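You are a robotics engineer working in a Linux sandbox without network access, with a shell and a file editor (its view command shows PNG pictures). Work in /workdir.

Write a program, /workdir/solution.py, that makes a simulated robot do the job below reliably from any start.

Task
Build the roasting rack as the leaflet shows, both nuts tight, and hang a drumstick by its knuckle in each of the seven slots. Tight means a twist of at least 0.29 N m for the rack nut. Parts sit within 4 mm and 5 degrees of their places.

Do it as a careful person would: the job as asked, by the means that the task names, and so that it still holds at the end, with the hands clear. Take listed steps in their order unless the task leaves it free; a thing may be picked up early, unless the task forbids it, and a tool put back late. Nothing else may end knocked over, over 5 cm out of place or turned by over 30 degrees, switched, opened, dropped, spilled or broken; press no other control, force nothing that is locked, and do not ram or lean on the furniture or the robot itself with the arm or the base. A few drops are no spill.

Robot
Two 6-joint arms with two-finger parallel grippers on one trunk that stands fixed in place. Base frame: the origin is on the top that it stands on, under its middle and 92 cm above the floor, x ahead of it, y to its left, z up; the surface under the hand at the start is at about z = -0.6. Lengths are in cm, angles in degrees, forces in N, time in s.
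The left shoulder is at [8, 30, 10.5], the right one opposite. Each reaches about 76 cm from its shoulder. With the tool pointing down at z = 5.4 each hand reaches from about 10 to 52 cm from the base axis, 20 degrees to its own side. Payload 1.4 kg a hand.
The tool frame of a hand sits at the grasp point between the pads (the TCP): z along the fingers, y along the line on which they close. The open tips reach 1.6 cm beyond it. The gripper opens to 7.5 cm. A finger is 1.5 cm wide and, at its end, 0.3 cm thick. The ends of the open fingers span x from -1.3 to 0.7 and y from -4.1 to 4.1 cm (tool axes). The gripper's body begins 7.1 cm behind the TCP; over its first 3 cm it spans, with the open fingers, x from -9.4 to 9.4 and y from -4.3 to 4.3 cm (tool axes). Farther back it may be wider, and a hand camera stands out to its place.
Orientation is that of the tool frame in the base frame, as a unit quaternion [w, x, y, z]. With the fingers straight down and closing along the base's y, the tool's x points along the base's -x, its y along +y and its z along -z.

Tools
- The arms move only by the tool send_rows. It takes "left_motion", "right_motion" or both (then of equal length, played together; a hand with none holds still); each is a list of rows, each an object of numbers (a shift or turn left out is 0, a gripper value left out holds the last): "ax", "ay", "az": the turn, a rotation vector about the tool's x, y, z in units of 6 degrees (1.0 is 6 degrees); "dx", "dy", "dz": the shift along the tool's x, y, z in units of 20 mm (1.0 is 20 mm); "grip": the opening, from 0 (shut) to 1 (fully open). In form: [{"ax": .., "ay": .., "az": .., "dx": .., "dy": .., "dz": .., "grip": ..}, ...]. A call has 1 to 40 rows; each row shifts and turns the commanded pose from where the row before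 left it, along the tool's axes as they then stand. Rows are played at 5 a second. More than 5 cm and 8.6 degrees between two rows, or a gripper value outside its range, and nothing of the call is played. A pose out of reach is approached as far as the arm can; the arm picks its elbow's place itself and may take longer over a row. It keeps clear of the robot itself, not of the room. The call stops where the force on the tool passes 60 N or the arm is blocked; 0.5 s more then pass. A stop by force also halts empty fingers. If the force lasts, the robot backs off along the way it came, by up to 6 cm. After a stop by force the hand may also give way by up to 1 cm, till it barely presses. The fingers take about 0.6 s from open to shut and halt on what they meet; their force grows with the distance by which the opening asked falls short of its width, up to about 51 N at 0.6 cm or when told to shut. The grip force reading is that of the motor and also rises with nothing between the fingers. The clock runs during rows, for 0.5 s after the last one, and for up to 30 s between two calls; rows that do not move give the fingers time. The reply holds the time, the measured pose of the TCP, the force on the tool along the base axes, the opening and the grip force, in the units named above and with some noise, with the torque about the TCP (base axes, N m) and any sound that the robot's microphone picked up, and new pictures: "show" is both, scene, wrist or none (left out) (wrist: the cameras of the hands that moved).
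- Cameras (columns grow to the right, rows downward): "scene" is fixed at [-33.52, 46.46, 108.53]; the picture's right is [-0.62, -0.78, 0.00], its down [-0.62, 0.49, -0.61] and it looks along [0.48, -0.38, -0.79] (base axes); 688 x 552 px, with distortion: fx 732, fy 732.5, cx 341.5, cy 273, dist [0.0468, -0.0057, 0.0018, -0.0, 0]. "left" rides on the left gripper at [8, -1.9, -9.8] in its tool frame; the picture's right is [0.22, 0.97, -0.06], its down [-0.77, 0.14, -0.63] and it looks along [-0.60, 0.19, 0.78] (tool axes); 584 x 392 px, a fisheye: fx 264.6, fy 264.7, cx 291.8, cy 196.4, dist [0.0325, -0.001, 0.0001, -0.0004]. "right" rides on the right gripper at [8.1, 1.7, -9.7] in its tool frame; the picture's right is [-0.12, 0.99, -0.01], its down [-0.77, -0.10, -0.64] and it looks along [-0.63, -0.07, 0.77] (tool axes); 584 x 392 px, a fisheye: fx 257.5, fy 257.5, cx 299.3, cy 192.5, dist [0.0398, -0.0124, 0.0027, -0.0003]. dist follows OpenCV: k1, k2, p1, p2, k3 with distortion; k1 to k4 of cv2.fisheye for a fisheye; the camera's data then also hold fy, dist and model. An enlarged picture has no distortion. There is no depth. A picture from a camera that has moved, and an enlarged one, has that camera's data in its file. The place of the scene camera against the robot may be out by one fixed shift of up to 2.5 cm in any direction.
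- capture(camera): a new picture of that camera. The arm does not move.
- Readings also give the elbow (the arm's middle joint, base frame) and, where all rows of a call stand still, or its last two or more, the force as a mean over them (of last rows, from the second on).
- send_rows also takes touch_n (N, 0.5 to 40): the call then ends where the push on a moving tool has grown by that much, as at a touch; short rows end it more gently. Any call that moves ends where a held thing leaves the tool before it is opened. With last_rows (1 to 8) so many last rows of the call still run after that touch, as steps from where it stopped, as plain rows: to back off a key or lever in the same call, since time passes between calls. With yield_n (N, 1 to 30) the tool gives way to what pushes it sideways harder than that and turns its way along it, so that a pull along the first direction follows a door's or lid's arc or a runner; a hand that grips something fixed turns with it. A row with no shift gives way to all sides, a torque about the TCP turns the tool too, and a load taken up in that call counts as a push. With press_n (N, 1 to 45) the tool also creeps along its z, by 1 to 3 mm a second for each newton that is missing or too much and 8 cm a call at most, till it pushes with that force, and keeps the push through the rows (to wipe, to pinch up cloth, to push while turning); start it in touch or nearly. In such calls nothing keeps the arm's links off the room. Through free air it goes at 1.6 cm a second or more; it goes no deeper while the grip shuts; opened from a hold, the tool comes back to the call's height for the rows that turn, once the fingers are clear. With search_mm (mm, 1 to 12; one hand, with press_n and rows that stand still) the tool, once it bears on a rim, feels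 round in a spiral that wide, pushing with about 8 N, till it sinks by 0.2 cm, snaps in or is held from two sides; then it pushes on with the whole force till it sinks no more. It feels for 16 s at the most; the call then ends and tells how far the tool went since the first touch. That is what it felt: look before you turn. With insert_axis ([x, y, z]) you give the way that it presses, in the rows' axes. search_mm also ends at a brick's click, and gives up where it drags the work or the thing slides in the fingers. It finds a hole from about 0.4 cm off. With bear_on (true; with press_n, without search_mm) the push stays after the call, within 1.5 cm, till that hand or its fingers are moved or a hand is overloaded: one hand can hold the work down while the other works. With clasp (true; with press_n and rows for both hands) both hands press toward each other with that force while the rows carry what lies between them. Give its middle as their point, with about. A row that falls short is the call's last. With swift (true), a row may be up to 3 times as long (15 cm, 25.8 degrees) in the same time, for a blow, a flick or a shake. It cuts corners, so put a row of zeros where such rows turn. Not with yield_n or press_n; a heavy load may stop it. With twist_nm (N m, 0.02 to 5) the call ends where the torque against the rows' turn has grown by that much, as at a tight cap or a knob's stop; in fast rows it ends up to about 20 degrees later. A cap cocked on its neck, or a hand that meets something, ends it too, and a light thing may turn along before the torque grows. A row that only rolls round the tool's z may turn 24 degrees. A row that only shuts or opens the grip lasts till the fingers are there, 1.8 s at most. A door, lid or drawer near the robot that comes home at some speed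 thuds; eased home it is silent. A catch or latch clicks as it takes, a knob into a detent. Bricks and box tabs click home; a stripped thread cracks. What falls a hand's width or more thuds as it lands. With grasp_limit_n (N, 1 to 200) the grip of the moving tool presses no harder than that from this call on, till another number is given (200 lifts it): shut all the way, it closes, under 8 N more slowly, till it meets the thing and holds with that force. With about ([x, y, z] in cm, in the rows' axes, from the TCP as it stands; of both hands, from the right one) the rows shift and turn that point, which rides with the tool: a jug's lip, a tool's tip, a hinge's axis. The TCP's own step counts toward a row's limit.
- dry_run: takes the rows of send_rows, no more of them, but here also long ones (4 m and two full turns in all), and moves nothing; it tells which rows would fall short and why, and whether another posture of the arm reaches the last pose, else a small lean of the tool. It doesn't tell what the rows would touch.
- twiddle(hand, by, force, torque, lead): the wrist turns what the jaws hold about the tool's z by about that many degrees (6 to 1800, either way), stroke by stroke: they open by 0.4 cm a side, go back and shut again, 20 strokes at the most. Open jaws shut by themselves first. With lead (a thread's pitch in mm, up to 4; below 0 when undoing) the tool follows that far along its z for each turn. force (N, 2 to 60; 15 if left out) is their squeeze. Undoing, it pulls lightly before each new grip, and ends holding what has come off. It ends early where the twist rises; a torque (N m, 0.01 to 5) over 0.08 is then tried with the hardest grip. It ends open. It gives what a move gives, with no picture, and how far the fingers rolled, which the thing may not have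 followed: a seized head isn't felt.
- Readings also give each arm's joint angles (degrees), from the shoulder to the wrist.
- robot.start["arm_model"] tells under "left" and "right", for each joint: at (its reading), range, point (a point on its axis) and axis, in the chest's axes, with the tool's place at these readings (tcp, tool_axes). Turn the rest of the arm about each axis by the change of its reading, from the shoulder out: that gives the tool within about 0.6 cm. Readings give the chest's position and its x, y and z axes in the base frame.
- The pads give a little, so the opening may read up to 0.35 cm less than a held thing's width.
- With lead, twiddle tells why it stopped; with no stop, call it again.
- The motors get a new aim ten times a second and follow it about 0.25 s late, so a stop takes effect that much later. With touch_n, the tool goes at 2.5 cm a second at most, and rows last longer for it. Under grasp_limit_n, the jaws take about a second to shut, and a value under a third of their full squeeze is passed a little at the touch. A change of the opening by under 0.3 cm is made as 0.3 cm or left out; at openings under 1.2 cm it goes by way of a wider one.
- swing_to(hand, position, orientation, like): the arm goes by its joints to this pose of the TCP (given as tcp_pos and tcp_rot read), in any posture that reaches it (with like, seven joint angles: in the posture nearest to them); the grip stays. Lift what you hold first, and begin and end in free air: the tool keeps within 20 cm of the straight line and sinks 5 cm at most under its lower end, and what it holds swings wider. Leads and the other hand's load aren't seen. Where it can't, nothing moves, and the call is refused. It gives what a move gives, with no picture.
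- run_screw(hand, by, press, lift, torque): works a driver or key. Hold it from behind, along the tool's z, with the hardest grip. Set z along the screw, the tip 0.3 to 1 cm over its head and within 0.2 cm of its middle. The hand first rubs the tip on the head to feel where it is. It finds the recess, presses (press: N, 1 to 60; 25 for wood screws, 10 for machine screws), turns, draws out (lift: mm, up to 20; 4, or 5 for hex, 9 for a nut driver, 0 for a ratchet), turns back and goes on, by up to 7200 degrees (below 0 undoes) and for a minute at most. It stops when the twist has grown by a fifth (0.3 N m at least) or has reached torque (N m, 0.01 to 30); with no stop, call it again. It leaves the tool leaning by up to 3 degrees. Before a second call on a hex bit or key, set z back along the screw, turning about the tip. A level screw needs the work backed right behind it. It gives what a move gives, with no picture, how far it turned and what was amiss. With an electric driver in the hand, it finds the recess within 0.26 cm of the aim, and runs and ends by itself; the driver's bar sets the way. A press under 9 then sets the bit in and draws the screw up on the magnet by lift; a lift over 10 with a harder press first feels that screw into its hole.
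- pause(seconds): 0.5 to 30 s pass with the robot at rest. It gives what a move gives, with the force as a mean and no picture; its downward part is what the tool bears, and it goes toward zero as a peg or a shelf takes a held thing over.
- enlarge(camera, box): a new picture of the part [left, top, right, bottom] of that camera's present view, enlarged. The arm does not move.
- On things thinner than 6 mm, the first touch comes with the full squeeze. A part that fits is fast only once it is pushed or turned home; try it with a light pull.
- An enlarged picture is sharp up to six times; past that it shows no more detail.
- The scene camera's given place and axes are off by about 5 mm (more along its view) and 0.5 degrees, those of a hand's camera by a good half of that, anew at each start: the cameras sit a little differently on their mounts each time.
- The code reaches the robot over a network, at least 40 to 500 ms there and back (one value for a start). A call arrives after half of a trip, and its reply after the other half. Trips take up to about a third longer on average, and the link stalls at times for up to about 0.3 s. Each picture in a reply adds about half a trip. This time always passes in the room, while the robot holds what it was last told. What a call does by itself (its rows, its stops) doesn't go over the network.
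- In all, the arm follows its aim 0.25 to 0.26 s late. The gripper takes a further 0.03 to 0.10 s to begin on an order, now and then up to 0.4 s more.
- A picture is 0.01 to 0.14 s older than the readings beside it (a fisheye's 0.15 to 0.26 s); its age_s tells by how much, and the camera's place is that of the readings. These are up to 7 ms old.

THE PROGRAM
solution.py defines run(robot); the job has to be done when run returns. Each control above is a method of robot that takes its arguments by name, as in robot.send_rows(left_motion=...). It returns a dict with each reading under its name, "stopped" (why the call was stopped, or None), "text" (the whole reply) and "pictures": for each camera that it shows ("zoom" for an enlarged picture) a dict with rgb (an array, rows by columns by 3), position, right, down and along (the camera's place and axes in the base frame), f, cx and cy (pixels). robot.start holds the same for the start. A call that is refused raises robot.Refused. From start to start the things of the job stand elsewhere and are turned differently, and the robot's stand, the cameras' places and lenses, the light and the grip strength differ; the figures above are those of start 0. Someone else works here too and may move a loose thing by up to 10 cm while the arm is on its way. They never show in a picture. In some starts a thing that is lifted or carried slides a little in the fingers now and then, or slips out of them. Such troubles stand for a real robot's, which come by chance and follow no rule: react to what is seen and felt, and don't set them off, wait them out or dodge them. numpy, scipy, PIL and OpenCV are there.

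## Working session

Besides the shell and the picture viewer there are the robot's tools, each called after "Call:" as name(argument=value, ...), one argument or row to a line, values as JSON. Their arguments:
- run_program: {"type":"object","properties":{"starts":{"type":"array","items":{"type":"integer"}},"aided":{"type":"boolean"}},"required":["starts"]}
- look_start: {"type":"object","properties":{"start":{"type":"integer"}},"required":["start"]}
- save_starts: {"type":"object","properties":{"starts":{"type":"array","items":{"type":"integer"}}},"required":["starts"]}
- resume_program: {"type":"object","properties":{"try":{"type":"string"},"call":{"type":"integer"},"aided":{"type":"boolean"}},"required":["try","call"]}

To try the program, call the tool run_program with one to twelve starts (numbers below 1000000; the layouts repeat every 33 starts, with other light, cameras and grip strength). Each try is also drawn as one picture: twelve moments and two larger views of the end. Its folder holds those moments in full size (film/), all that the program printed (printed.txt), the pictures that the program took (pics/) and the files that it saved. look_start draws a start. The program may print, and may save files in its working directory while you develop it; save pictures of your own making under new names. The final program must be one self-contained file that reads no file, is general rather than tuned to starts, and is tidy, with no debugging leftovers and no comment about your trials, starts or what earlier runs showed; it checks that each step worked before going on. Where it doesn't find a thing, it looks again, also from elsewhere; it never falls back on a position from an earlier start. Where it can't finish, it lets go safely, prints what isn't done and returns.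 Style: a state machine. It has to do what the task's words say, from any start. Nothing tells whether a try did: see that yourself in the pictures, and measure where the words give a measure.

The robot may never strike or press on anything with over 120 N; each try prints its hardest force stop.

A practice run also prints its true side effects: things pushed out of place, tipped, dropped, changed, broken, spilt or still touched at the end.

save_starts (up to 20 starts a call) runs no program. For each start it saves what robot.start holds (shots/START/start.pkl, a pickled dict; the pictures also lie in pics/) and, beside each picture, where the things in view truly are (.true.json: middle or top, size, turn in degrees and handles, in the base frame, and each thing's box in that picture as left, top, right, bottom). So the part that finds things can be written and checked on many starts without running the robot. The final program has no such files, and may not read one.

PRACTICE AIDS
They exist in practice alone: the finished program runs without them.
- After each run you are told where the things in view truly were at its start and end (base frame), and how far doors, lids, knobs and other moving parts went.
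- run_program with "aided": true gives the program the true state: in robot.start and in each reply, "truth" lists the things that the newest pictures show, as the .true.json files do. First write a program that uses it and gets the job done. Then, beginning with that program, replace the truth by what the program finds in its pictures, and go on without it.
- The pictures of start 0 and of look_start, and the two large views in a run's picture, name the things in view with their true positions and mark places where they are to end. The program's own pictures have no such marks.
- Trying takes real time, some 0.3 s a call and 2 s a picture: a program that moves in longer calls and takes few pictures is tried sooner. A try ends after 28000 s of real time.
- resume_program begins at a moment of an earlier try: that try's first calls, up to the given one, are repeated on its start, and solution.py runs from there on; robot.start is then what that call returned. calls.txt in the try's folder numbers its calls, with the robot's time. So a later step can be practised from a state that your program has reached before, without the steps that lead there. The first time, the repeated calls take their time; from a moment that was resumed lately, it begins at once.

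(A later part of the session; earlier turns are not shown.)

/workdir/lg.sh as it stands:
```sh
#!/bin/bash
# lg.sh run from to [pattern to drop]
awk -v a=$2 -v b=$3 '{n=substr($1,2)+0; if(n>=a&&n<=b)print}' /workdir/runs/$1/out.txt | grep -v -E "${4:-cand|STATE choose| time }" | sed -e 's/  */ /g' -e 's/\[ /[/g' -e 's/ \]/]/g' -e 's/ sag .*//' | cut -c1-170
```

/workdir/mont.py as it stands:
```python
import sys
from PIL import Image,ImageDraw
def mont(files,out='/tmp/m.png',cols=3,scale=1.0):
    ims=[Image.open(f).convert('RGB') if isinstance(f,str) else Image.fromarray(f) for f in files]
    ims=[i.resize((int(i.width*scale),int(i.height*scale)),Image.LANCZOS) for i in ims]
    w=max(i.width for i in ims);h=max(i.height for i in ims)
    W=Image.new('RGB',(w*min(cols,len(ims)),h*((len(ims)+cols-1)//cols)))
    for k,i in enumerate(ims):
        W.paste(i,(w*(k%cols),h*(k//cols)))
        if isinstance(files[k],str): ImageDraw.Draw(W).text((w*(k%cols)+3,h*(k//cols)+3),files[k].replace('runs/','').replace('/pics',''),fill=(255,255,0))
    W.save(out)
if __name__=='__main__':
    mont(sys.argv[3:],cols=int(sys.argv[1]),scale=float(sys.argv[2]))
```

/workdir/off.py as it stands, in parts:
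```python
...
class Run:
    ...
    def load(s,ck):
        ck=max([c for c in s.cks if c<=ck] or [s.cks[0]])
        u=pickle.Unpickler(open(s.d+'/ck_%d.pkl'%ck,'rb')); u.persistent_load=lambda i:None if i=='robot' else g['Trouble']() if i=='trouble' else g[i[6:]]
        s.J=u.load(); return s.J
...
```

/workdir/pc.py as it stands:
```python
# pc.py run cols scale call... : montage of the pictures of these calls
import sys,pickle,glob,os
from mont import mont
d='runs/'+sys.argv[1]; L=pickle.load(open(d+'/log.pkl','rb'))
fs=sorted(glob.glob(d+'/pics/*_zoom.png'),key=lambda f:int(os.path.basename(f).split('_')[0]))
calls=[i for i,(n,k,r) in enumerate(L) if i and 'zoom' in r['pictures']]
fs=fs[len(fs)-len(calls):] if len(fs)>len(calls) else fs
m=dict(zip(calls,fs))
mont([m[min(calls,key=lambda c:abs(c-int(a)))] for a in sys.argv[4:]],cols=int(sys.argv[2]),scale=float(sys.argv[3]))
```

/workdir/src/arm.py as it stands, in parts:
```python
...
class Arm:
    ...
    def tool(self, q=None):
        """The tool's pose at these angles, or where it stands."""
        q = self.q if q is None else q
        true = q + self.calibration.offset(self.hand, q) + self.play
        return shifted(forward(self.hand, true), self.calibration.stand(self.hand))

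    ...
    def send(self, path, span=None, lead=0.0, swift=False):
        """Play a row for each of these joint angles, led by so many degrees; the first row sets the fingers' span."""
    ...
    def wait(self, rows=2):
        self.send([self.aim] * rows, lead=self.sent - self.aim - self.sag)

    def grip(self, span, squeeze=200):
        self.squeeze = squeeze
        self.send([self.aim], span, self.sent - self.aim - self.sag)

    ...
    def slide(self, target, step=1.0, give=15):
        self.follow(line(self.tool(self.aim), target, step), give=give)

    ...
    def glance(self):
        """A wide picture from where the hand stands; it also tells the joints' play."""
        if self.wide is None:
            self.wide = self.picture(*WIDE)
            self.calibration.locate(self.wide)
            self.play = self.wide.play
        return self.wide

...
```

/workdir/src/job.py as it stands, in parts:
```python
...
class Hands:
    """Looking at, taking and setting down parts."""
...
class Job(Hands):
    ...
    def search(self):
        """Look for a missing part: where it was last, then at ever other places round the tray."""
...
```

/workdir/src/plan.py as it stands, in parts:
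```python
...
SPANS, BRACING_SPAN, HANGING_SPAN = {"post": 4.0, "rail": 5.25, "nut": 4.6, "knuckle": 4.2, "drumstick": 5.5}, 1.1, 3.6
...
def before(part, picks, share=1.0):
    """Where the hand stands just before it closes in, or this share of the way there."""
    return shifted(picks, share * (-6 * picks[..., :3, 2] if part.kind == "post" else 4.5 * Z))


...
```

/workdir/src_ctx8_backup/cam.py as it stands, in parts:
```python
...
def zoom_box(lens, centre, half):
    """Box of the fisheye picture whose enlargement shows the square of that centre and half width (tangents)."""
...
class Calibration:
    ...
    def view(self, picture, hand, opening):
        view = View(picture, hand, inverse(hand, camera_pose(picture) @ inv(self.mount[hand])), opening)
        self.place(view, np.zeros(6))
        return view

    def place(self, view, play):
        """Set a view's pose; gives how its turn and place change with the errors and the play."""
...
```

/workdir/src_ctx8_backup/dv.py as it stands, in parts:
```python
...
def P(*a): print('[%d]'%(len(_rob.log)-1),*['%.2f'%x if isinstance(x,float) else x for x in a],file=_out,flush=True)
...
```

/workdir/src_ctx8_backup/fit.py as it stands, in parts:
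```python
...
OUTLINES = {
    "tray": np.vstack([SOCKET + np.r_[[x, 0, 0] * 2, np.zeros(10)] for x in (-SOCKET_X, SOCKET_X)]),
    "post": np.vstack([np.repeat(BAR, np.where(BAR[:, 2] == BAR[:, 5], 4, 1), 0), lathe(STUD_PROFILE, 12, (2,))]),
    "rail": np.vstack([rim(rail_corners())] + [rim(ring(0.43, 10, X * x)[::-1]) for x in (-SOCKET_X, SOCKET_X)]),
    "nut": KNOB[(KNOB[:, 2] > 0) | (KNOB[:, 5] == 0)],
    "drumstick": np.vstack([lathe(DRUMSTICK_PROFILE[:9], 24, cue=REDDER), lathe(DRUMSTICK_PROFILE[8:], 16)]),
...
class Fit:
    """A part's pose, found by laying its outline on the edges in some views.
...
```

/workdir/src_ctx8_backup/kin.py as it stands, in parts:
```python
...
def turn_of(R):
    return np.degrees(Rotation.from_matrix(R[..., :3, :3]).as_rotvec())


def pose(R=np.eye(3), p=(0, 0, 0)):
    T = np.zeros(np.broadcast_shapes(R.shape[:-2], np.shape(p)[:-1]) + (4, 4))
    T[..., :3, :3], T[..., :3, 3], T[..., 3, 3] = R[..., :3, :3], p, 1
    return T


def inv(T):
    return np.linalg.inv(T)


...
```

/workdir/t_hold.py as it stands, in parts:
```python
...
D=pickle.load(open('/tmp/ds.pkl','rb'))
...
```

View /tmp/m.png

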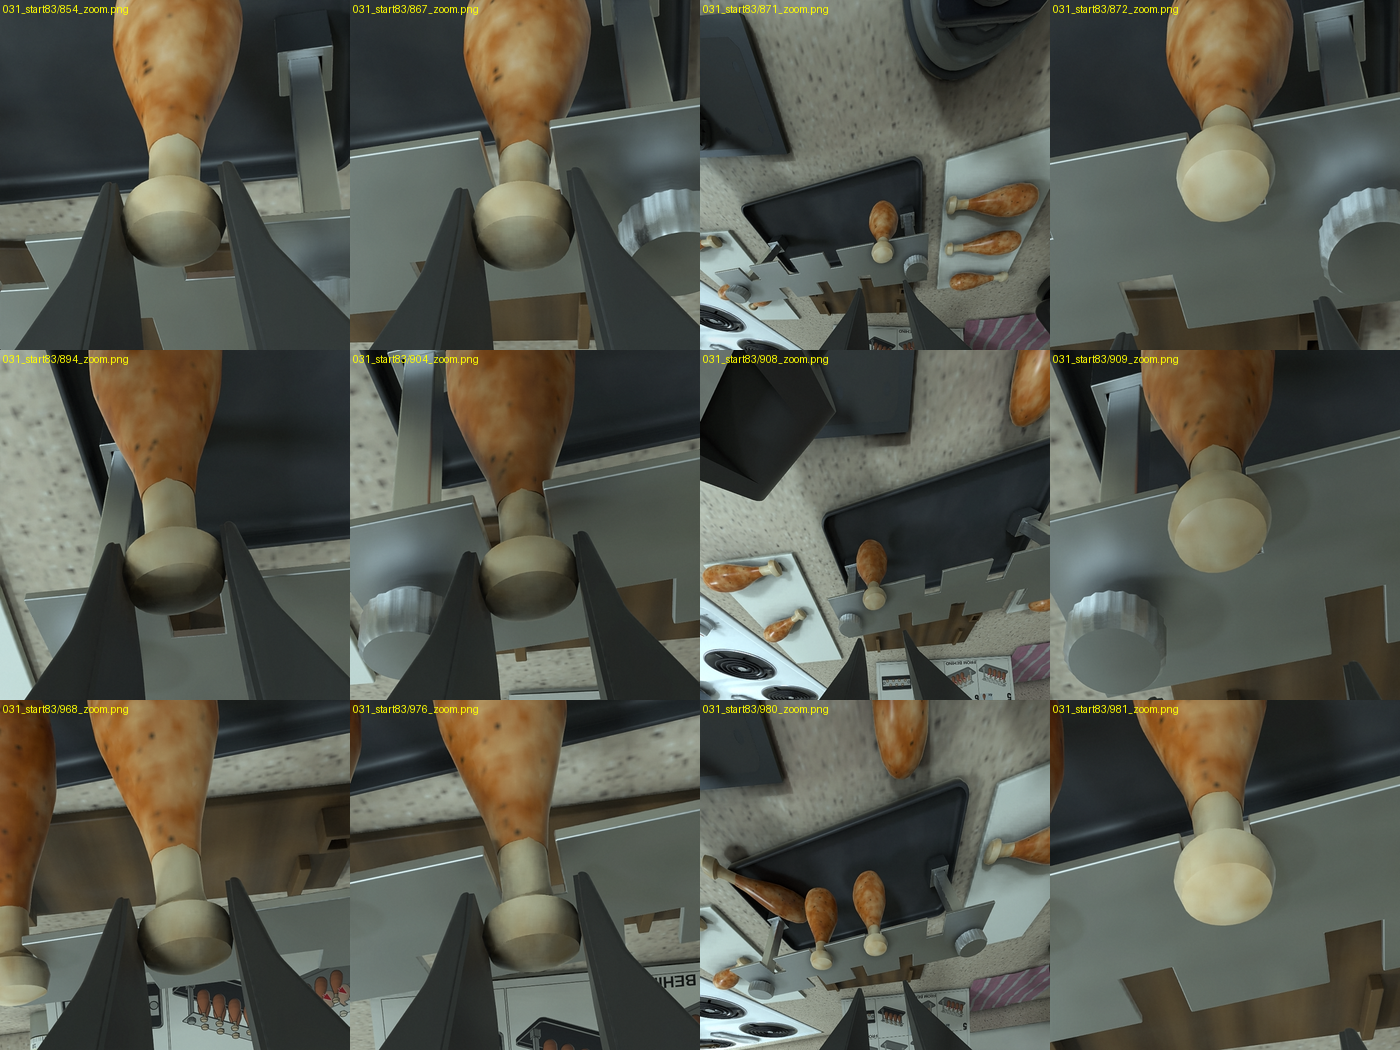

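```bash
cd /workdir && cat > hg.py <<'E'
import sys,re,glob,numpy as np
rows=[]
for d in sorted(sum([glob.glob('runs/'+g) for g in sys.argv[1:]],[])):
    txt=open(d+'/out.txt').read().splitlines()
    up=held=None; H=[]
    for l in txt:
        c=int(re.match(r'\[(\d+)\]',l)[1]) if l.startswith('[') and re.match(r'\[(\d+)\]',l) else 0
        nums=[float(x) for x in re.findall(r'-?\d+\.?\d*',l)[1:]]
        if '] upright' in l: up=nums
        elif '] held' in l: held=nums
        elif '] hung' in l: H.append(dict(run=d[5:],c=c,slot=tuple(nums[:2]),y=nums[3],x=nums[2],up=up,held=held,seen=None))
        elif '] seen drumstick' in l and 'None' not in l:
            for h in H[::-1]:
                if h['slot']==tuple(nums[:2]):
                    if h['seen'] is None: h['seen']=nums[3]
                    break
    rows+=H
rows.sort(key=lambda h:-h['held'][-1])
for h in rows:
    s=h['slot'][1]
    print('%-12s %4d %5.1f %2d drop %.2f at %5.2f %.2f lean %3.0f tilt %5.2f kn %5.2f %4.2f F %.1f hung %.2f seen %s'%(h['run'],h['c'],*h['slot'],h['held'][-1],h['held'][-3],s*h['held'][-2],h['up'][0],h['up'][2],h['held'][3],h['held'][5],h['up'][6],s*h['y'],'%.2f'%(s*h['seen']) if h['seen'] else 'NONE'))
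E
python hg.py '031*' '030*' | awk '{ if (NR<=45) print }'; python hg.py '031*' '030*' | wc -l;  python hg.py '031*' '030*' | grep NONE
```

```text
031_start78   777   0.0  1 drop 1.42 at -0.05 2.00 lean  35 tilt -0.20 kn -0.14 0.72 F 6.1 hung 2.15 seen 1.86
030_start62   688  -2.9 -1 drop 1.36 at  0.02 1.78 lean  32 tilt -0.05 kn -0.09 0.52 F 5.2 hung 1.66 seen NONE
030_start52   857   0.0  1 drop 1.34 at -0.00 2.01 lean  28 tilt -0.08 kn -0.17 0.66 F 4.4 hung 1.87 seen 2.02
030_start46   708  -2.9 -1 drop 1.32 at  0.11 1.80 lean  44 tilt  0.02 kn -0.20 0.47 F 5.0 hung 2.08 seen 1.79
030_start62   757   2.9 -1 drop 1.32 at  0.07 1.75 lean  21 tilt -0.06 kn  0.02 0.57 F 2.5 hung 1.60 seen NONE
030_start46  1007  -5.8  1 drop 1.31 at -0.05 1.97 lean  25 tilt  0.07 kn -0.37 0.70 F 4.6 hung 2.04 seen 2.05
030_start55   729  -2.9 -1 drop 1.29 at -0.02 1.69 lean  43 tilt -0.04 kn -0.14 0.43 F 5.1 hung 2.18 seen 2.68
030_start55   945   0.0  1 drop 1.25 at -0.05 2.03 lean  28 tilt  0.01 kn -0.06 0.55 F 3.1 hung 2.03 seen 1.79
030_start46   735  -8.7 -1 drop 1.24 at -0.08 1.74 lean  10 tilt -0.09 kn  0.05 0.54 F 8.1 hung 2.11 seen 2.01
030_start46   864   5.8  1 drop 1.24 at  0.06 2.06 lean  19 tilt  0.08 kn -0.01 0.44 F 5.7 hung 1.99 seen 2.09
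030_start63   822   2.9 -1 drop 1.24 at -0.19 1.72 lean  46 tilt  0.01 kn  0.01 0.48 F 3.9 hung 1.78 seen 1.95
030_start44   806   2.9 -1 drop 1.22 at -0.03 1.69 lean  24 tilt -0.27 kn  0.03 0.89 F 4.6 hung 2.16 seen 2.02
031_start74  1116   0.0  1 drop 1.21 at  0.00 1.90 lean  10 tilt  0.01 kn  0.06 0.35 F 3.8 hung 2.15 seen 2.14
031_start78   642   8.7 -1 drop 1.21 at -0.09 1.81 lean   8 tilt -0.05 kn -0.04 0.52 F 7.9 hung 1.90 seen 1.92
030_start55   799  -8.7 -1 drop 1.20 at  0.05 1.76 lean  16 tilt -0.09 kn -0.16 0.67 F 7.9 hung 1.92 seen 2.07
031_start81   903  -2.9 -1 drop 1.20 at  0.03 1.77 lean  32 tilt  0.03 kn -0.09 0.42 F 3.7 hung 1.88 seen 2.09
030_start62   919  -5.8  1 drop 1.18 at -0.05 2.01 lean  29 tilt -0.02 kn -0.16 0.82 F 7.6 hung 2.06 seen NONE
030_start52   690   8.7 -1 drop 1.17 at  0.01 1.64 lean  14 tilt -0.09 kn -0.03 0.67 F 4.6 hung 1.81 seen 2.03
030_start60   820   8.7 -1 drop 1.17 at  0.02 1.70 lean  23 tilt -0.05 kn -0.21 0.50 F 6.9 hung 1.87 seen 1.68
030_start46   827   2.9 -1 drop 1.16 at  0.05 1.76 lean  12 tilt -0.06 kn  0.27 0.48 F 7.1 hung 1.99 seen 1.84
030_start44   732  -8.7 -1 drop 1.15 at -0.06 1.79 lean  41 tilt  0.08 kn -0.01 0.61 F 5.7 hung 1.87 seen 1.78
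030_start63   903   0.0  1 drop 1.15 at -0.08 1.95 lean  28 tilt  0.02 kn  0.04 0.66 F 4.0 hung 2.19 seen 2.11
030_start46   775   8.7 -1 drop 1.14 at  0.05 1.67 lean  13 tilt -0.08 kn  0.04 0.59 F 6.7 hung 1.67 seen 1.68
030_start62   724   8.7 -1 drop 1.14 at  0.06 1.70 lean  15 tilt  0.04 kn  0.21 0.63 F 7.0 hung 1.68 seen NONE
030_start62   802  -8.7 -1 drop 1.14 at -0.04 1.76 lean  38 tilt -0.06 kn  0.34 0.65 F 6.2 hung 1.49 seen NONE
030_start60   702  -8.7 -1 drop 1.13 at -0.01 1.73 lean  31 tilt  0.06 kn -0.18 0.74 F 5.2 hung 2.04 seen 2.05
030_start60   780  -2.9 -1 drop 1.11 at -0.02 1.62 lean  19 tilt  0.11 kn  0.09 0.61 F 6.1 hung 1.90 seen 1.77
030_start63   712   8.7 -1 drop 1.11 at  0.08 1.67 lean  15 tilt  0.07 kn  0.10 0.41 F 4.8 hung 2.07 seen 1.78
030_start44   949   5.8  1 drop 1.10 at -0.06 1.88 lean  16 tilt  0.12 kn -0.23 0.59 F 3.8 hung 1.92 seen 1.91
031_start83   816  -8.7 -1 drop 1.08 at -0.11 1.70 lean  10 tilt -0.06 kn -0.28 0.61 F 4.8 hung 2.19 seen NONE
030_start52   789  -5.8  1 drop 1.06 at -0.01 1.99 lean  16 tilt -0.03 kn -0.21 0.64 F 7.1 hung 1.96 seen 1.98
031_start81  1038   8.7 -1 drop 1.06 at  0.01 1.71 lean  31 tilt  0.00 kn  0.14 0.46 F 6.4 hung 1.30 seen 1.75
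030_start52   650   2.9 -1 drop 1.05 at  0.01 1.63 lean   9 tilt  0.03 kn  0.05 0.50 F 3.3 hung 1.66 seen 1.81
031_start89   629   8.7 -1 drop 1.05 at -0.05 1.60 lean  16 tilt -0.03 kn -0.06 0.54 F 3.1 hung 1.61 seen 1.72
031_start89   669   2.9 -1 drop 1.05 at -0.00 1.74 lean  28 tilt  0.03 kn -0.01 0.51 F 3.9 hung 1.86 seen 1.74
030_start59   741   8.7 -1 drop 1.04 at  0.00 1.81 lean  20 tilt  0.10 kn -0.13 0.77 F 7.6 hung 1.84 seen 2.03
031_start91   817   8.7 -1 drop 1.04 at  0.06 1.63 lean  24 tilt  0.01 kn -0.25 0.87 F 5.2 hung 1.70 seen 1.94
031_start74  1004   8.7 -1 drop 1.03 at  0.06 1.72 lean  18 tilt  0.02 kn -0.29 0.80 F 5.9 hung 1.94 seen 1.85
031_start74  1078  -2.9 -1 drop 1.03 at -0.05 1.78 lean  13 tilt  0.00 kn  0.08 0.43 F 3.9 hung 1.86 seen 1.80
031_start75  1063  -5.8  1 drop 1.03 at -0.06 2.04 lean  22 tilt  0.05 kn -0.50 0.73 F 4.7 hung 2.00 seen 1.78
031_start81  1073  -5.8  1 drop 1.03 at -0.04 2.01 lean  31 tilt -0.04 kn -0.13 0.58 F 6.3 hung 2.01 seen 2.02
030_start52   727  -8.7 -1 drop 1.02 at  0.01 1.61 lean  13 tilt -0.01 kn -0.19 0.73 F 6.7 hung 1.80 seen 1.92
030_start44   771  -2.9 -1 drop 1.01 at -0.15 1.73 lean  35 tilt  0.13 kn -0.23 1.10 F 8.2 hung 2.06 seen 1.82
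030_start46   901   0.0  1 drop 1.01 at -0.04 1.95 lean  42 tilt -0.03 kn -0.06 0.73 F 6.4 hung 1.84 seen 2.10
031_start78   580  -2.9 -1 drop 1.00 at  0.01 1.66 lean  24 tilt -0.00 kn -0.27 0.76 F 5.8 hung 1.86 seen 1.96
116
030_start62   688  -2.9 -1 drop 1.36 at  0.02 1.78 lean  32 tilt -0.05 kn -0.09 0.52 F 5.2 hung 1.66 seen NONE
030_start62   757   2.9 -1 drop 1.32 at  0.07 1.75 lean  21 tilt -0.06 kn  0.02 0.57 F 2.5 hung 1.60 seen NONE
030_start62   919  -5.8  1 drop 1.18 at -0.05 2.01 lean  29 tilt -0.02 kn -0.16 0.82 F 7.6 hung 2.06 seen NONE
030_start62   724   8.7 -1 drop 1.14 at  0.06 1.70 lean  15 tilt  0.04 kn  0.21 0.63 F 7.0 hung 1.68 seen NONE
030_start62   802  -8.7 -1 drop 1.14 at -0.04 1.76 lean  38 tilt -0.06 kn  0.34 0.65 F 6.2 hung 1.49 seen NONE
031_start83   816  -8.7 -1 drop 1.08 at -0.11 1.70 lean  10 tilt -0.06 kn -0.28 0.61 F 4.8 hung 2.19 seen NONE
031_start83   853   8.7 -1 drop 0.88 at -0.07 1.80 lean  16 tilt  0.01 kn -0.00 0.65 F 2.5 hung 2.33 seen NONE
030_start62   859   0.0  1 drop 0.87 at -0.10 1.93 lean  36 tilt  0.11 kn  0.03 0.84 F 5.0 hung 2.07 seen NONE
031_start83   923  -2.9 -1 drop 0.82 at  0.08 1.66 lean  25 tilt  0.03 kn -0.60 0.97 F 4.4 hung 2.28 seen NONE
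031_start83  1475  -2.9 -1 drop 0.42 at -0.11 1.69 lean  13 tilt -0.01 kn -0.56 1.16 F 6.5 hung 1.70 seen NONE
031_start83  1371  -8.7 -1 drop 0.36 at -0.09 1.93 lean  -5 tilt -0.08 kn -0.33 1.19 F 2.8 hung 1.90 seen NONE
```

```bash
cd /workdir && cat > snd.py <<'E'
import sys,pickle,glob,re
for d in sorted(sum([glob.glob('runs/'+g) for g in sys.argv[1:]],[])):
    try: L=pickle.load(open(d+'/log.pkl','rb'))
    except Exception as e: print(d,e); continue
    out=[]
    for i,(n,k,r) in enumerate(L):
        t=r.get('text','')
        m=re.search(r'(?i)(sound|thud|heard)[^\n]*',t)
        if m: out.append((i,r.get('clock'),m[0][:70]))
    print(d[5:],out)
E
python snd.py '031*' '030*' | cut -c1-700
```

```text
030_start44 []
030_start46 []
030_start50 []
030_start51 []
030_start52 []
030_start53 []
030_start55 []
030_start59 []
030_start60 []
030_start62 []
030_start63 []
030_start64 []
031_start66 []
031_start74 [(1019, 1661.5, 'heard: thud')]
031_start75 []
031_start78 []
031_start81 []
031_start82 []
031_start83 []
031_start89 []
031_start91 []
031_start98 []
```

```bash
cd /workdir && python - <<'E'
import pickle
L=pickle.load(open('runs/031_start74/log.pkl','rb'))
print(L[1019][2]['text'][-300:], [k for k in L[1019][2] if k!='text'])
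E
./lg.sh 031_start74 1004 1030 | cut -c1-140; python pc.py 031_start83 4 0.6 819 830 833 837 856 867 871 889; sed -n '811,822p' runs/031_start83/calls.txt | tr '\n' ';'
```

```text
 0.3, 0.8]
right_ft_torque: [0.01, 0.01, -0.02]
right_opening: 3.53
right_finger_force: 0.0
right_joint angles: [-34.9, -19.8, 0.0, 84.0, 85.2, 89.9, 0.1]
right_elbow: [0.31, -26.0, 35.31]
chest position: [-0.0, -0.01, 10.5]
chest axes: [[1.0, 0.0, 0.0], [0.0, 1.0, 0.0], [0.0, 0.0, 1.0]]
heard: thud ['stopped', 'clock', 'left_tcp_pos', 'left_tcp_rot', 'left_wrist_force', 'left_ft_torque', 'left_opening', 'left_finger_force', 'left_joint angles', 'left_elbow', 'right_tcp_pos', 'right_tcp_rot', 'right_wrist_force', 'right_ft_torque', 'right_opening', 'right_finger_force', 'right_joint angles', 'right_elbow', 'chest position', 'chest axes', 'heard', 'pictures', 'wall']
[1004] fit118 knuckle [18.36 -15.74 14.13] d [-0.12 -0.13 0.] [0.06 0.4 0.] sup 0.90 0.44 40 L
[1004] hung (8.7, -1) [0.15 -1.94 -0.]
[1004] STATE hang_drumstick
[1004] fetch knuckle [26.79 20.77 2.09] left 1.08 z [-0. -0. -1.]
[1009] fit119 drumstick [26.8 20.75 2.08] d [0.01 -0.01 -0.] [-0.13 0.01 0.] sup 0.82 0.46 74 L
[1014] miss [0.06 0.06 0.05] [-3.3 0.9 -0.4]
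[1015] open 0.07 2.00
[1019] SOUND 0.0, 1.0, 0.0], [0.0, 0.0, 1.0]] | heard: thud
[1020] TROUBLE hang_drumstick stopped in row 6 (left hand): the held thing left the tool; the commanded pose is now the measured one
[1020] STATE recover
[1022] STATE search
811 1375.9 s enlarge;812 1377.1 s send_rows;813 1378.3 s send_rows;814 1380.5 s send_rows;815 1380.8 s enlarge;816 1381.2 s enlarge;817 1383.3 s send_rows;818 1387.3 s send_rows;819 1387.6 s enlarge;820 1388.1 s enlarge;821 1390.7 s send_rows;822 1391.7 s send_rows;
```

View /tmp/m.png

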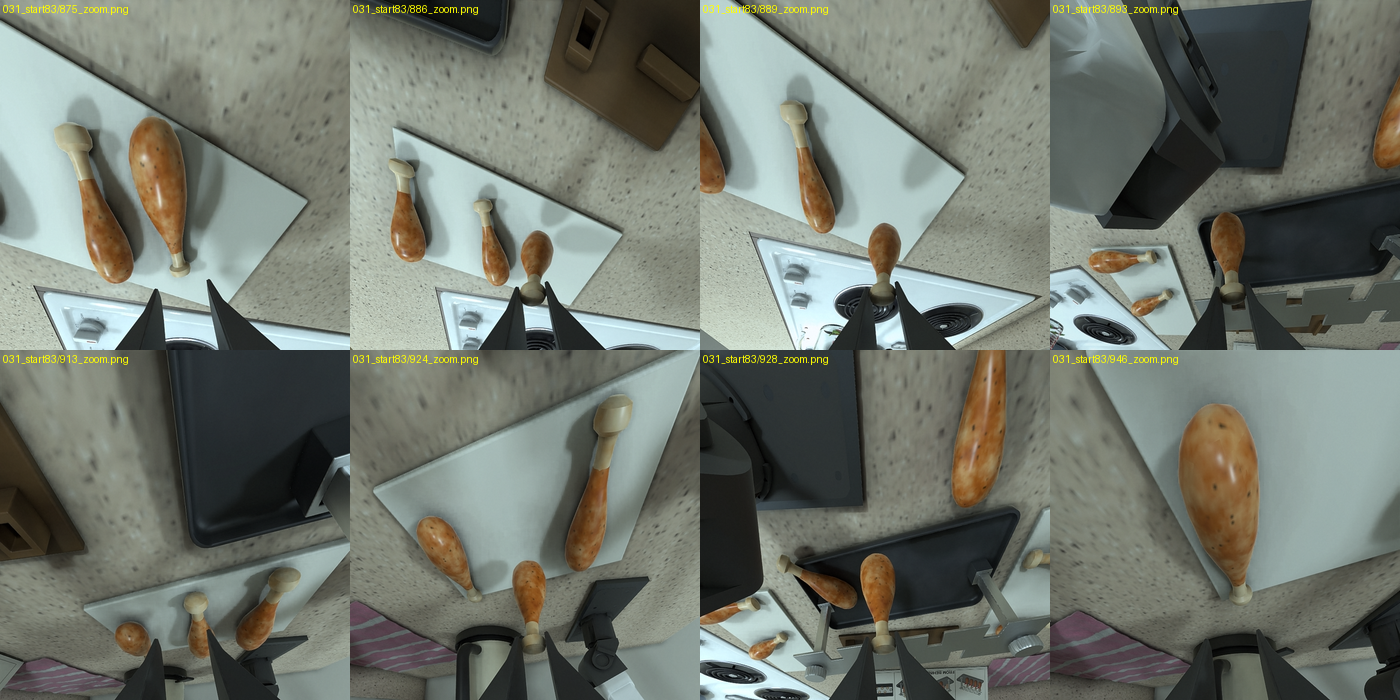

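```bash
cd /workdir && cat b.sh src/dv.py src/h3.py; grep -n "HANGING\|def tip_depth\|def lowest_tip\|^TIP\|def knuckle_spot" -A0 src/plan.py src/room.py src/fit.py src/find.py src/kin.py
```

```text
#!/bin/bash
# b.sh [resume_run call [stop_state [hookfile]]]
cd /workdir; (for f in kin cam fit find arm room plan job rec dv $4; do cat src/$f.py; done; echo "RESUME,OFFSET,STOP='$1',${2:-0},'$3'") > solution.py; python -c "import ast;ast.parse(open('/workdir/solution.py').read())"; python -m pyflakes solution.py 2>/dev/null | head

import os as _os, traceback as _tb, sys as _sys, glob as _glob, json as _json
_out=open('out.txt','w'); _rob=None; _t0=_tm.time()
def P(*a): print('[%d]'%(len(_rob.log)-1),*['%.2f'%x if isinstance(x,float) else x for x in a],file=_out,flush=True)
_nfit=[0]; CAP=7000
def show(s,guess):
    _nfit[0]+=1; D=inv(s.frame)@s.T@inv(guess)@s.frame; views=s.views
    P('  fit%d'%_nfit[0],[n for n,o in OUTLINES.items() if o is s.outline][0],s.T[:3,3],'d',D[:3,3],turn_of(D),'sup',s.support,float(s.merit),s.pieces,''.join('L' if v.doubt<.1 else '-' for v in views))
    ims=[]
    for v in views[-3:]:
        im=v.rgb[...,::-1].copy()
        for e in visible_edges(s.outline,s.T,s.scale,v)[0]:
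            cv2.polylines(im,[np.clip(v.project(apply(s.T,np.array([e[0]*.75+e[1]*.25,e[0]*.25+e[1]*.75])))*16,-1e6,1e6).astype(np.int32).reshape(-1,1,2)],False,(0,255,0),1,cv2.LINE_AA,4)
        ims.append(cv2.resize(im,(584,584)))
    if ims: cv2.imwrite('fit%03d.jpg'%_nfit[0],np.hstack(ims))
_refit=refit
def refit(o,v,guess,*a):
    f=_refit(o,v,guess,*a); show(f,guess); return f
def dump(o):
    if isinstance(o,Rec): return 'robot'
    if isinstance(o,type) and globals().get(o.__name__) is o: return 'class '+o.__name__
    if isinstance(o,Exception): return 'trouble'
    if o is _rob.Refused: return 'class Trouble'
def checkpoint(name,J):
    V=J.__dict__.pop('views',None)
    if V: _pk.dump((J.calibration.__dict__,[v.__getstate__() for v in V],[]),open('cal.pkl','wb'))
    if name in('choose','rise','recover'): return
    P('time',_rob.log[-1][2].get('clock'),int(_tm.time()-_t0))
    p=_pk.Pickler(open('ck_%d.pkl'%(len(_rob.log)-1+OFFSET),'wb')); p.persistent_id=dump; p.dump(J); _rob.save()
    if name==STOP or _tm.time()-_t0>CAP or len(J.troubles)>9: print('CUT'); raise KeyboardInterrupt
def restore(f):
    u=_pk.Unpickler(open(f,'rb')); u.persistent_load=lambda i:_rob if i=='robot' else Trouble() if i=='trouble' else globals()[i[6:]]; return u.load()
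View.__getstate__=lambda s:dict(s.__dict__,cache={})
def run(robot):
    global _rob
    _rob=robot=Rec(robot)
    try:
        if RESUME:
            J=restore('/workdir/runs/%s/ck_%d.pkl'%(RESUME,OFFSET)); st=J.state; Job.rise=lambda s:(HOOK(s) or st)
        else: J=Job(robot)
        J.run()
    except KeyboardInterrupt: pass
    except Exception: P(_tb.format_exc()); print('EXC')
    finally: robot.save()
def HOOK(J): pass
CMD=[60.753, -4.242, 102.557, 67.559, -8.893, -44.958]
MODE=1
def HOOK(J):
    left,right=J.arms
    for a in J.arms: a.reply=_rob.start
    right.aim=right.sent=np.array(CMD); right.sag=np.zeros(6); right.span=0; right.squeeze=5; right.rest=right.aim; right.wide=None
    V=[]; box=zoom_box(right.lens,(0,-.75),1.0)
    def snap(tag,n=1):
        for _ in range(n):
            r=_rob.enlarge(camera='right',box=box); V.append((tag,right.opening,r['pictures']['zoom']))
    if MODE==0: snap('still',12)
    if MODE==1:
        right.slide(shifted(right.tool(),.5*Z)); snap("lifted",7); right.grip(3.6*J.scale,5); snap("open",5)
    if MODE==2:
        snap('still'); right.follow([right.tool()]*2,press=np.array([.5,1.0])); snap('press',8); right.grip(3.6*J.scale,5); snap('open',4)
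    if MODE==3:
        snap('still'); right.grip(3.6*J.scale,5); snap('open',8)
    for n,(tag,o,p) in enumerate(V):
        v=J.calibration.view(p,'right',o); J.calibration.locate(v)
        f=Fit(OUTLINES['rail'],[v],J.rail.T,J.scale,pose(p=J.rail.T[:3,3]),(.25,.25,.02,.4,.4,1)); s=''
        for slot in SLOTS[:4]+SLOTS[6:]:
            ks=[]
            for y in (1.9,2.4,2.9):
                g0=f.T@pose(p=np.array([slot[0],slot[1]*y,0])*J.scale)
                ks.append(Fit(OUTLINES['knuckle'],[v],g0,J.scale,g0,(.1,.3,.02 if slot[1]<0 else .3,1,1,0)))
            k=max(ks,key=lambda k:k.merit)
            s+='  %5.2f'%((inv(f.T)@k.T)[1,3]/J.scale) if k.support>.6 else '      ?'
        P(tag,s,'z %.2f'%(inv(f.T)@k.T)[2,3],'rail',(inv(J.rail.T)@f.T)[:3,3],turn_of(inv(J.rail.T)@f.T),'tip',lowest_tip(inv(f.T)@v.tool,o))
    raise KeyboardInterrupt
src/plan.py:4:TIP, PAD_MIDDLE, PAD_HALF = 1.6, -0.15, 0.85
--
src/plan.py:6:SPANS, BRACING_SPAN, HANGING_SPAN = {"post": 4.0, "rail": 5.25, "nut": 4.6, "knuckle": 4.2, "drumstick": 5.5}, 1.1, 3.6
src/plan.py:7:HANGING_PLACE, HANGING_WAY, HANGING_LAG = 1.85, ((3.3, 1.4), (2.1, 1.2), (0, 0.7), (0, 4)), 15
--
src/plan.py:41:def tip_depth(height, lean):
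--
src/plan.py:50:def lowest_tip(tools, span):
--
src/plan.py:199:def knuckle_spot(rail, slot, out, up):
--
src/plan.py:201:    return rail.at(slot[0], slot[1] * (HANGING_PLACE + out), KNUCKLE_MIDDLE + up)[:3, 3]
--
src/plan.py:207:    poses = [leaning(yaw + heading(rail.T[:3, 1]), lean, knuckle_spot(rail, slot, *step), 0.8) for step in HANGING_WAY]
--
src/plan.py:223:    return picks, lean + side * HANGING_LAG, merit + room.whim(part, len(merit))
--
src/room.py:6:TIP_ALLOWANCE = np.repeat([1.3, 0.9, 0.5], [4, 4, 6])
```

```bash
cd /workdir && sed -n '1,62p;195,234p' src/plan.py; python - <<'E'
import sys; sys.path.insert(0,'/workdir')
from off import *
for n in ('031_start83','031_start74','031_start75','031_start78','031_start81','031_start89','030_start55'):
    R=Run(n); J=R.load(R.cks[-1]); D=inv(J.tray.T)@J.rail.T
    print(n,'scale %.3f'%J.scale,D[:3,3].round(2),turn_of(D).round(2))
E
```

```text
# ------------------------------------------------------------------- grasps
TIP, PAD_MIDDLE, PAD_HALF = 1.6, -0.15, 0.85
WIDTHS = {"post": POST_WIDTH, "rail": SLOT_PITCH - 2 * SLOT_HALF, "nut": 2 * NUT_RADIUS, "knuckle": 2 * KNUCKLE_RADIUS, "drumstick": 3.9}
SPANS, BRACING_SPAN, HANGING_SPAN = {"post": 4.0, "rail": 5.25, "nut": 4.6, "knuckle": 4.2, "drumstick": 5.5}, 1.1, 3.6
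HANGING_PLACE, HANGING_WAY, HANGING_LAG = 1.85, ((3.3, 1.4), (2.1, 1.2), (0, 0.7), (0, 4)), 15

HOPELESS = -5
Plan = collections.namedtuple("Plan", "merit arm part grasp goal")
Turning = collections.namedtuple("Turning", "merit grasp high low brace")


def best(choices):
    return max(choices, key=lambda choice: choice.merit)


def share_out(table, urgency=1):
    """One plan from each row and column of a table, such that their merits add up best."""
    merits = np.multiply([[plan.merit for plan in row] for row in table], urgency)
    return [table[i][j] for i, j in zip(*optimize.linear_sum_assignment(merits, maximize=True))]


def leaning(yaw, lean, spot, depth):
    """Tool poses that lean from straight down, the camera's side sinking, with the spot so deep between the tips."""
    R = turn(Z, yaw) @ turn(Y, -np.asarray(lean, float)) @ DOWN
    return pose(R, spot - R[..., 0] * PAD_MIDDLE - R[..., 2] * (TIP - np.asarray(depth)[..., None]))


def lean_of(up):
    """The lean at which this direction of the tool points upward."""
    return math.degrees(math.atan2(-up[0], -up[2]))


def plumb(yaw, up):
    """A tool pose with this yaw in which this direction of the tool points upward."""
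    tool = leaning(yaw, lean_of(up), np.zeros(3), 0.0)
    return pose(turn(unit(np.cross(tool[:3, 1], Z)), math.degrees(math.asin(up[1])))) @ tool


def tip_depth(height, lean):
    """How deep a spot at this height over a floor can lie between tips that lean so far."""
    return (height - PAD_HALF * abs(np.sin(np.radians(lean)))) / np.cos(np.radians(lean))


def nut_grasps(yaw, lean, scale):
    return leaning(yaw, lean, Z * 1.15 * scale, tip_depth(1.15 * scale - 0.2, lean))


def lowest_tip(tools, span):
    x, y = combinations((PAD_MIDDLE - PAD_HALF, PAD_MIDDLE + PAD_HALF), (-span / 2, span / 2))
    return (tools[..., 2, :2] @ (x, y)).min(-1) + tools[..., 2, 2:] @ (TIP, 1)


def underside(part, T):
    return (T[..., 2, :3] @ part.balls[:, :3].T - part.balls[:, 3]).min(-1) + T[..., 2, 3]


def footing(part, T):
    """The point of the floor under the middle of a part that rests at T."""
    return np.r_[apply(T, part.balls[:, :3].mean(0))[:2], underside(part, T)]


    return best(map(plan, ways))


def knuckle_spot(rail, slot, out, up):
    """Where a knuckle's middle is, so far out of its slot and above the rail."""
    return rail.at(slot[0], slot[1] * (HANGING_PLACE + out), KNUCKLE_MIDDLE + up)[:3, 3]


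def hanging_ways(room, arm, rail, slot, skip=()):
    """Yaws and leans with which the hand can bring a knuckle into a slot, and the merit of each."""
    yaw, lean = combinations(np.arange(0, 360, 15), range(-20, 46, 5))
    poses = [leaning(yaw + heading(rail.T[:3, 1]), lean, knuckle_spot(rail, slot, *step), 0.8) for step in HANGING_WAY]
    merit = merit_of(np.minimum(room.comfort(arm, poses, 3.4, skip), 0.6)) - 0.2 * abs(np.sin(np.radians(yaw)))
    return yaw + heading(rail.T[:3, 1]), lean, merit - abs(lean - 12) / 200 + np.minimum(lean, 0) / 80


def knuckle_picks(room, arm, part):
    """Tool poses that take a loose drumstick, the leans at which it will then hang straight, and the merit of each."""
    if part.upright():
        yaw, lean, side, roll = combinations(range(0, 360, 30), range(-10, 41, 10), [0], [0])
        picks = leaning(yaw, lean, part.at(0, 0, KNUCKLE_MIDDLE)[:3, 3], 0.9)
    else:
        side, lean, roll = combinations((1, -1), range(-30, 41, 10), (0, -8, 8, -16, 16))
        picks = across(part, KNUCKLE_MIDDLE, side, lean, roll)
    rises = raising(part)
    comfort = pick_comfort(room, arm, part, picks, "knuckle", [*rises[5::3], rises[-1] + 4 * Z])
    merit = merit_of(np.minimum(comfort, 0.6)) - abs(lean) / 200 - abs(roll) / 25
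    return picks, lean + side * HANGING_LAG, merit + room.whim(part, len(merit))


def plan_drumstick(room, part, slots, ways):
    """For each slot, the best plan to hang this drumstick there; the hanging ways are given by arm and slot."""
    def plan(arm, slot):
        (poses, straight, here), (_, leans, there) = picks[arm], ways[arm, slot]
        merit = here + (there - abs(straight[:, None] - leans) / 80).max(1)
        return Plan(merit.max(), arm, part, inv(part.T) @ poses[merit.argmax()], slot)

    picks = {arm: knuckle_picks(room, arm, part) for arm in room.arms}
    return [best(plan(arm, slot) for arm in room.arms) for slot in slots]
031_start83 scale 0.960 [ 0.    0.   13.58] [ 0.62  0.04 -0.  ]
031_start74 scale 0.993 [-0.   -0.   14.12] [ 2.11 -0.02  0.  ]
031_start75 scale 1.045 [-0.   -0.   14.87] [ 1.9   0.13 -0.  ]
031_start78 scale 0.948 [-0.   -0.   13.49] [ 1.66  0.08 -0.  ]
031_start81 scale 1.053 [ 0.    0.   14.88] [ 1.85  0.21 -0.  ]
031_start89 scale 1.078 [ 0.    0.   15.28] [ 1.52  0.02 -0.  ]
030_start55 scale 0.991 [-0.   -0.   14.11] [ 2.16  0.23 -0.  ]
```

```bash
cd /workdir && cat > src/h4.py <<'E'
MODE,HANGS=0,2
def HOOK(J):
    n=[0]; plain=Hands.let_go
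    def let_go(self,arm,place):
        if arm.by!='knuckle' or arm.load.seat is None: return plain(self,arm,place)
        part,part.T=arm.load,place; slot=part.seat; V=[]; box=zoom_box(arm.lens,(0,-.55),.62)
        def snap(tag,k=1):
            for _ in range(k):
                r=_rob.enlarge(camera=arm.hand,box=box); V.append((tag,arm.opening,r['pictures']['zoom']))
        snap('held')
        arm.send([arm.q]); snap('held')
        arm.grip(HANGING_SPAN*self.scale,5); arm.load=None
        if MODE==0: snap('open',16)
        if MODE==1:
            snap('open',1); arm.grip(0,3); snap('shut',3); P('shut',arm.opening,arm.grip_force); arm.grip(HANGING_SPAN*self.scale,5); snap('open',10)
        for k,(tag,o,p) in enumerate(V):
            v=J.calibration.view(p,arm.hand,o); J.calibration.place(v,arm.play)
            g=J.rail.T; ks=[]
            f=Fit(OUTLINES['rail'],[v],g,J.scale,pose(p=place[:3,3]),(.25,.25,.02,.1,.1,.2))
            for y in (1.7,2.1,2.5):
                g0=g@pose(p=np.array([slot[0],slot[1]*y,.9*(tag=='held')])*J.scale)
                ks.append(Fit(OUTLINES['knuckle'],[v],g0,J.scale,g0,(.15,.3,.02+.3*(tag=='held'),1,1,0)))
            kn=max(ks,key=lambda k:k.merit)
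            P(tag,'kn',(inv(g)@kn.T)[:3,3]/J.scale-(slot[0],0,0),kn.support,'rail',(inv(g)@f.T)[:3,3],f.support)
        arm.slide(before(part,arm.tool()),.7,give=40)
        n[0]+=1
        if n[0]>=HANGS:
            arm.glance(); arm.wait(20); arm.glance(); raise KeyboardInterrupt
    Hands.let_go=let_go
E
./b.sh 031_start83 775 '' h4; ls runs/031_start83/ck_7*
```

```text
runs/031_start83/ck_7.pkl
runs/031_start83/ck_717.pkl
runs/031_start83/ck_731.pkl
runs/031_start83/ck_761.pkl
runs/031_start83/ck_775.pkl
```

Call:
resume_program(
  try="031_start83",
  call=775,
)

```text
start 83: the program ran to its end; ended at 1485 s after 123 calls; force stops 0; side effects: none; picture: runs/032_start83/film.png
truly, at the start (base frame, cm): drip tray middle [19.8, -14.3, 0.6], turned -79.0 degrees; rack post middle [33.3, -1.9, 7.1], turned 93.0 degrees; rack post middle [34.4, -24.0, 7.1], turned 93.0 degrees; slotted rail middle [41.1, -12.8, 1.2], turned 92.0 degrees; chicken drumstick middle [15.7, 8.1, 1.5], turned 4.0 degrees; chicken drumstick middle [22.1, 10.1, 1.5], turned 11.0 degrees; chicken drumstick middle [30.0, 13.1, 1.5], turned -174.0 degrees; chicken drumstick middle [21.5, -42.5, 1.5], turned -175.0 degrees; chicken drumstick middle [32.3, -41.8, 1.5], turned -151.0 degrees; chicken drumstick middle [37.5, -39.2, 1.5], turned 36.0 degrees; chicken drumstick middle [47.3, -38.7, 1.5], turned 1.0 degrees; rack nut middle [35.2, -6.3, 0.7], turned 158.0 degrees; rack nut middle [35.6, -17.5, 0.7], turned 39.0 degrees; kettle middle [31.9, 35.2, 10.5], turned -77.0 degrees; kettle lid middle [31.4, 37.9, 20.6], turned to -0.0 degrees (shut 0.0, open 82.0); long chicken board middle [34.4, -41.0, -0.5], turned -87.0 degrees
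truly, at the end (base frame, cm): drip tray middle [19.7, -14.5, 0.6], turned -80.0 degrees; rack post middle [17.4, -3.1, 6.7], turned 100.0 degrees; rack post middle [21.7, -25.9, 6.7], turned 100.0 degrees; slotted rail middle [19.3, -14.5, 12.6], turned -80.0 degrees; chicken drumstick middle [15.7, 8.1, 1.5], turned 4.0 degrees; chicken drumstick middle [22.1, 10.1, 1.5], turned 11.0 degrees; chicken drumstick middle [30.0, 13.1, 1.5], turned -174.0 degrees; chicken drumstick middle [21.5, -42.5, 1.5], turned -175.0 degrees; chicken drumstick middle [32.3, -41.8, 1.5], turned -151.0 degrees; chicken drumstick middle [18.7, -23.2, 8.3], turned 88.0 degrees; chicken drumstick middle [4.0, -9.7, 0.7], turned -87.0 degrees; rack nut middle [21.5, -25.9, 13.6], turned -102.0 degrees; rack nut middle [17.2, -3.1, 13.6], turned 30.0 degrees; kettle lid middle [31.4, 37.9, 20.6], turned to -0.0 degrees (shut 0.0, open 82.0); kettle middle [31.9, 35.2, 10.5], turned -77.0 degrees; kettle switch middle [23.0, 30.8, 2.9], turned to 0.0 degrees (shut 0.0, open 14.0)
truly, parts that move: kettle lid turns from 0 (shut) to 82 (open) degrees: -0 at the start, -0 to -0 on the way, -0 at the end; kettle switch turns from 0 (shut) to 14 (open) degrees: 0 at the start, 0 to 0 on the way, 0 at the end; front left burner knob turns from 0 (shut) to 180 (open) degrees: 0 at the start, 0 to 0 on the way, 0 at the end
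```

```bash
cd /workdir; ./lg.sh 032_start83 0 200 'cand|STATE| time |miss|fit' | cut -c1-120
```

```text
[0] fetch knuckle [45.36 -44.86 1.96] right 1.19 z [0. -0. -1.]
[13] open 0.06 2.00
[18] upright -3.84 slant -4.98 tilt -0.09 way 187.56 -5 0.25 2.20 [-0.05 0.01 0.82]
[22] upright -1.88 slant 2.15 tilt -0.07 way 187.56 0 0.02 2.90 [0.01 -0.03 0.76]
[30] slid [-0.16 0.09 0.]
[34] held 2.14 0.74 tip 0.40 [-0.03 -0.04 0.8] at [-0.12 -2.08 0.74]
[54] held kn [-0.13 -2.15 0.59] 0.86 rail [0.01 -0.02 -0.] 0.72
[54] held kn [-0.13 -2.13 0.58] 0.86 rail [0.01 0.01 -0.] 0.71
[54] open kn [-0.03 -2.1 -0.] 0.95 rail [0.01 0.02 -0.] 0.64
[54] open kn [-0.04 -2.18 -0.] 0.90 rail [0.01 0.02 -0.] 0.68
[54] open kn [-0.04 -2.24 -0.] 0.90 rail [0.01 0.02 -0.] 0.69
[54] open kn [-0.02 -2.29 -0.] 0.90 rail [0.01 0.02 -0.] 0.72
[54] open kn [-0.02 -2.37 -0.] 0.80 rail [0.01 0.02 -0.] 0.72
[54] open kn [-0.02 -2.44 -0.] 0.85 rail [0.01 0.02 -0.] 0.74
[54] open kn [-0.02 -2.5 -0.] 0.80 rail [0.01 0.02 -0.] 0.78
[54] open kn [-0.02 -2.57 -0.] 0.80 rail [0.01 0.02 -0.] 0.71
[54] open kn [-0.02 -2.64 -0.] 0.85 rail [0.01 0.02 -0.] 0.74
[54] open kn [-0.02 -2.72 0.] 0.90 rail [0.01 0.02 -0.] 0.71
[54] open kn [-0.02 -2.78 0.] 0.95 rail [0.01 0.02 -0.] 0.72
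[54] open kn [-0.02 -2.85 0.] 0.95 rail [0.01 0.02 -0.] 0.72
[54] open kn [-0.02 -2.92 0.] 0.95 rail [0.01 0.02 -0.] 0.72
[54] open kn [-0.02 -3. 0.] 0.95 rail [0.01 0.02 -0.] 0.71
[54] open kn [-0.03 -3.06 0.] 0.90 rail [0.01 0.02 -0.] 0.71
[54] open kn [-0.03 -3.13 0.] 0.90 rail [0.01 0.02 -0.] 0.69
[57] hung (-8.7, -1) [1.55 -3.87 0.12]
[57] fetch knuckle [38.08 -44.08 1.97] right 1.13 z [-0. 0. -1.]
[71] open 0.01 2.90
[76] upright -1.45 slant -1.76 tilt -0.00 way 7.62 15 0.53 6.50 [-0.36 -0.09 1.3]
[79] upright -4.30 slant -19.80 tilt -0.00 way 7.62 15 0.53 6.30 [0.14 0.01 1.18]
[82] upright 19.45 slant -14.89 tilt 0.04 way 7.62 20 0.46 6.30 [-0.24 0.02 1.2]
[86] upright 28.62 slant 9.19 tilt 0.08 way 352.62 30 0.03 5.00 [-0.18 -0.05 1.]
[89] upright 28.48 slant 1.37 tilt 0.08 way 352.62 30 0.03 5.60 [-0.18 -0. 1.01]
[97] slid [-0.06 -0.02 -0.17]
[99] held 2.08 0.82 tip 0.23 [-0.17 -0.04 1.] at [0.13 -1.64 0.63]
[119] held kn [0.17 -1.58 0.58] 0.93 rail [-0.06 -0.05 0.01] 0.78
[119] held kn [0.07 -1.58 0.49] 0.93 rail [-0.13 -0.17 0.01] 0.80
[119] open kn [-0.09 -1.99 -0.] 0.95 rail [-0.13 -0.13 0.01] 0.78
[119] open kn [-0.08 -2.04 -0.] 1.00 rail [-0.13 -0.13 0.01] 0.78
[119] open kn [-0.09 -2.07 -0.] 1.00 rail [-0.13 -0.13 0.01] 0.76
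[119] open kn [-0.09 -2.07 -0.] 0.90 rail [-0.13 -0.13 0.01] 0.75
[119] open kn [-0.09 -2.07 -0.] 0.95 rail [-0.13 -0.13 0.01] 0.75
[119] open kn [-0.09 -2.09 -0.] 0.85 rail [-0.13 -0.13 0.01] 0.75
[119] open kn [-0.09 -2.07 -0.] 0.95 rail [-0.13 -0.13 0.01] 0.75
[119] open kn [-0.09 -2.07 -0.] 1.00 rail [-0.13 -0.13 0.01] 0.78
[119] open kn [-0.08 -2.06 -0.] 1.00 rail [-0.13 -0.13 0.01] 0.76
[119] open kn [-0.09 -2.09 -0.] 0.90 rail [-0.13 -0.13 0.01] 0.75
[119] open kn [-0.09 -2.09 -0.] 0.90 rail [-0.13 -0.13 0.01] 0.75
[119] open kn [-0.09 -2.09 -0.] 0.90 rail [-0.13 -0.13 0.01] 0.76
[119] open kn [-0.09 -2.09 -0.] 0.90 rail [-0.13 -0.13 0.01] 0.76
[119] open kn [-0.09 -2.07 -0.] 0.95 rail [-0.13 -0.13 0.01] 0.76
[119] open kn [-0.09 -2.07 -0.] 0.95 rail [-0.13 -0.13 0.01] 0.75
[119] open kn [-0.09 -2.07 -0.] 0.95 rail [-0.13 -0.13 0.01] 0.75
```

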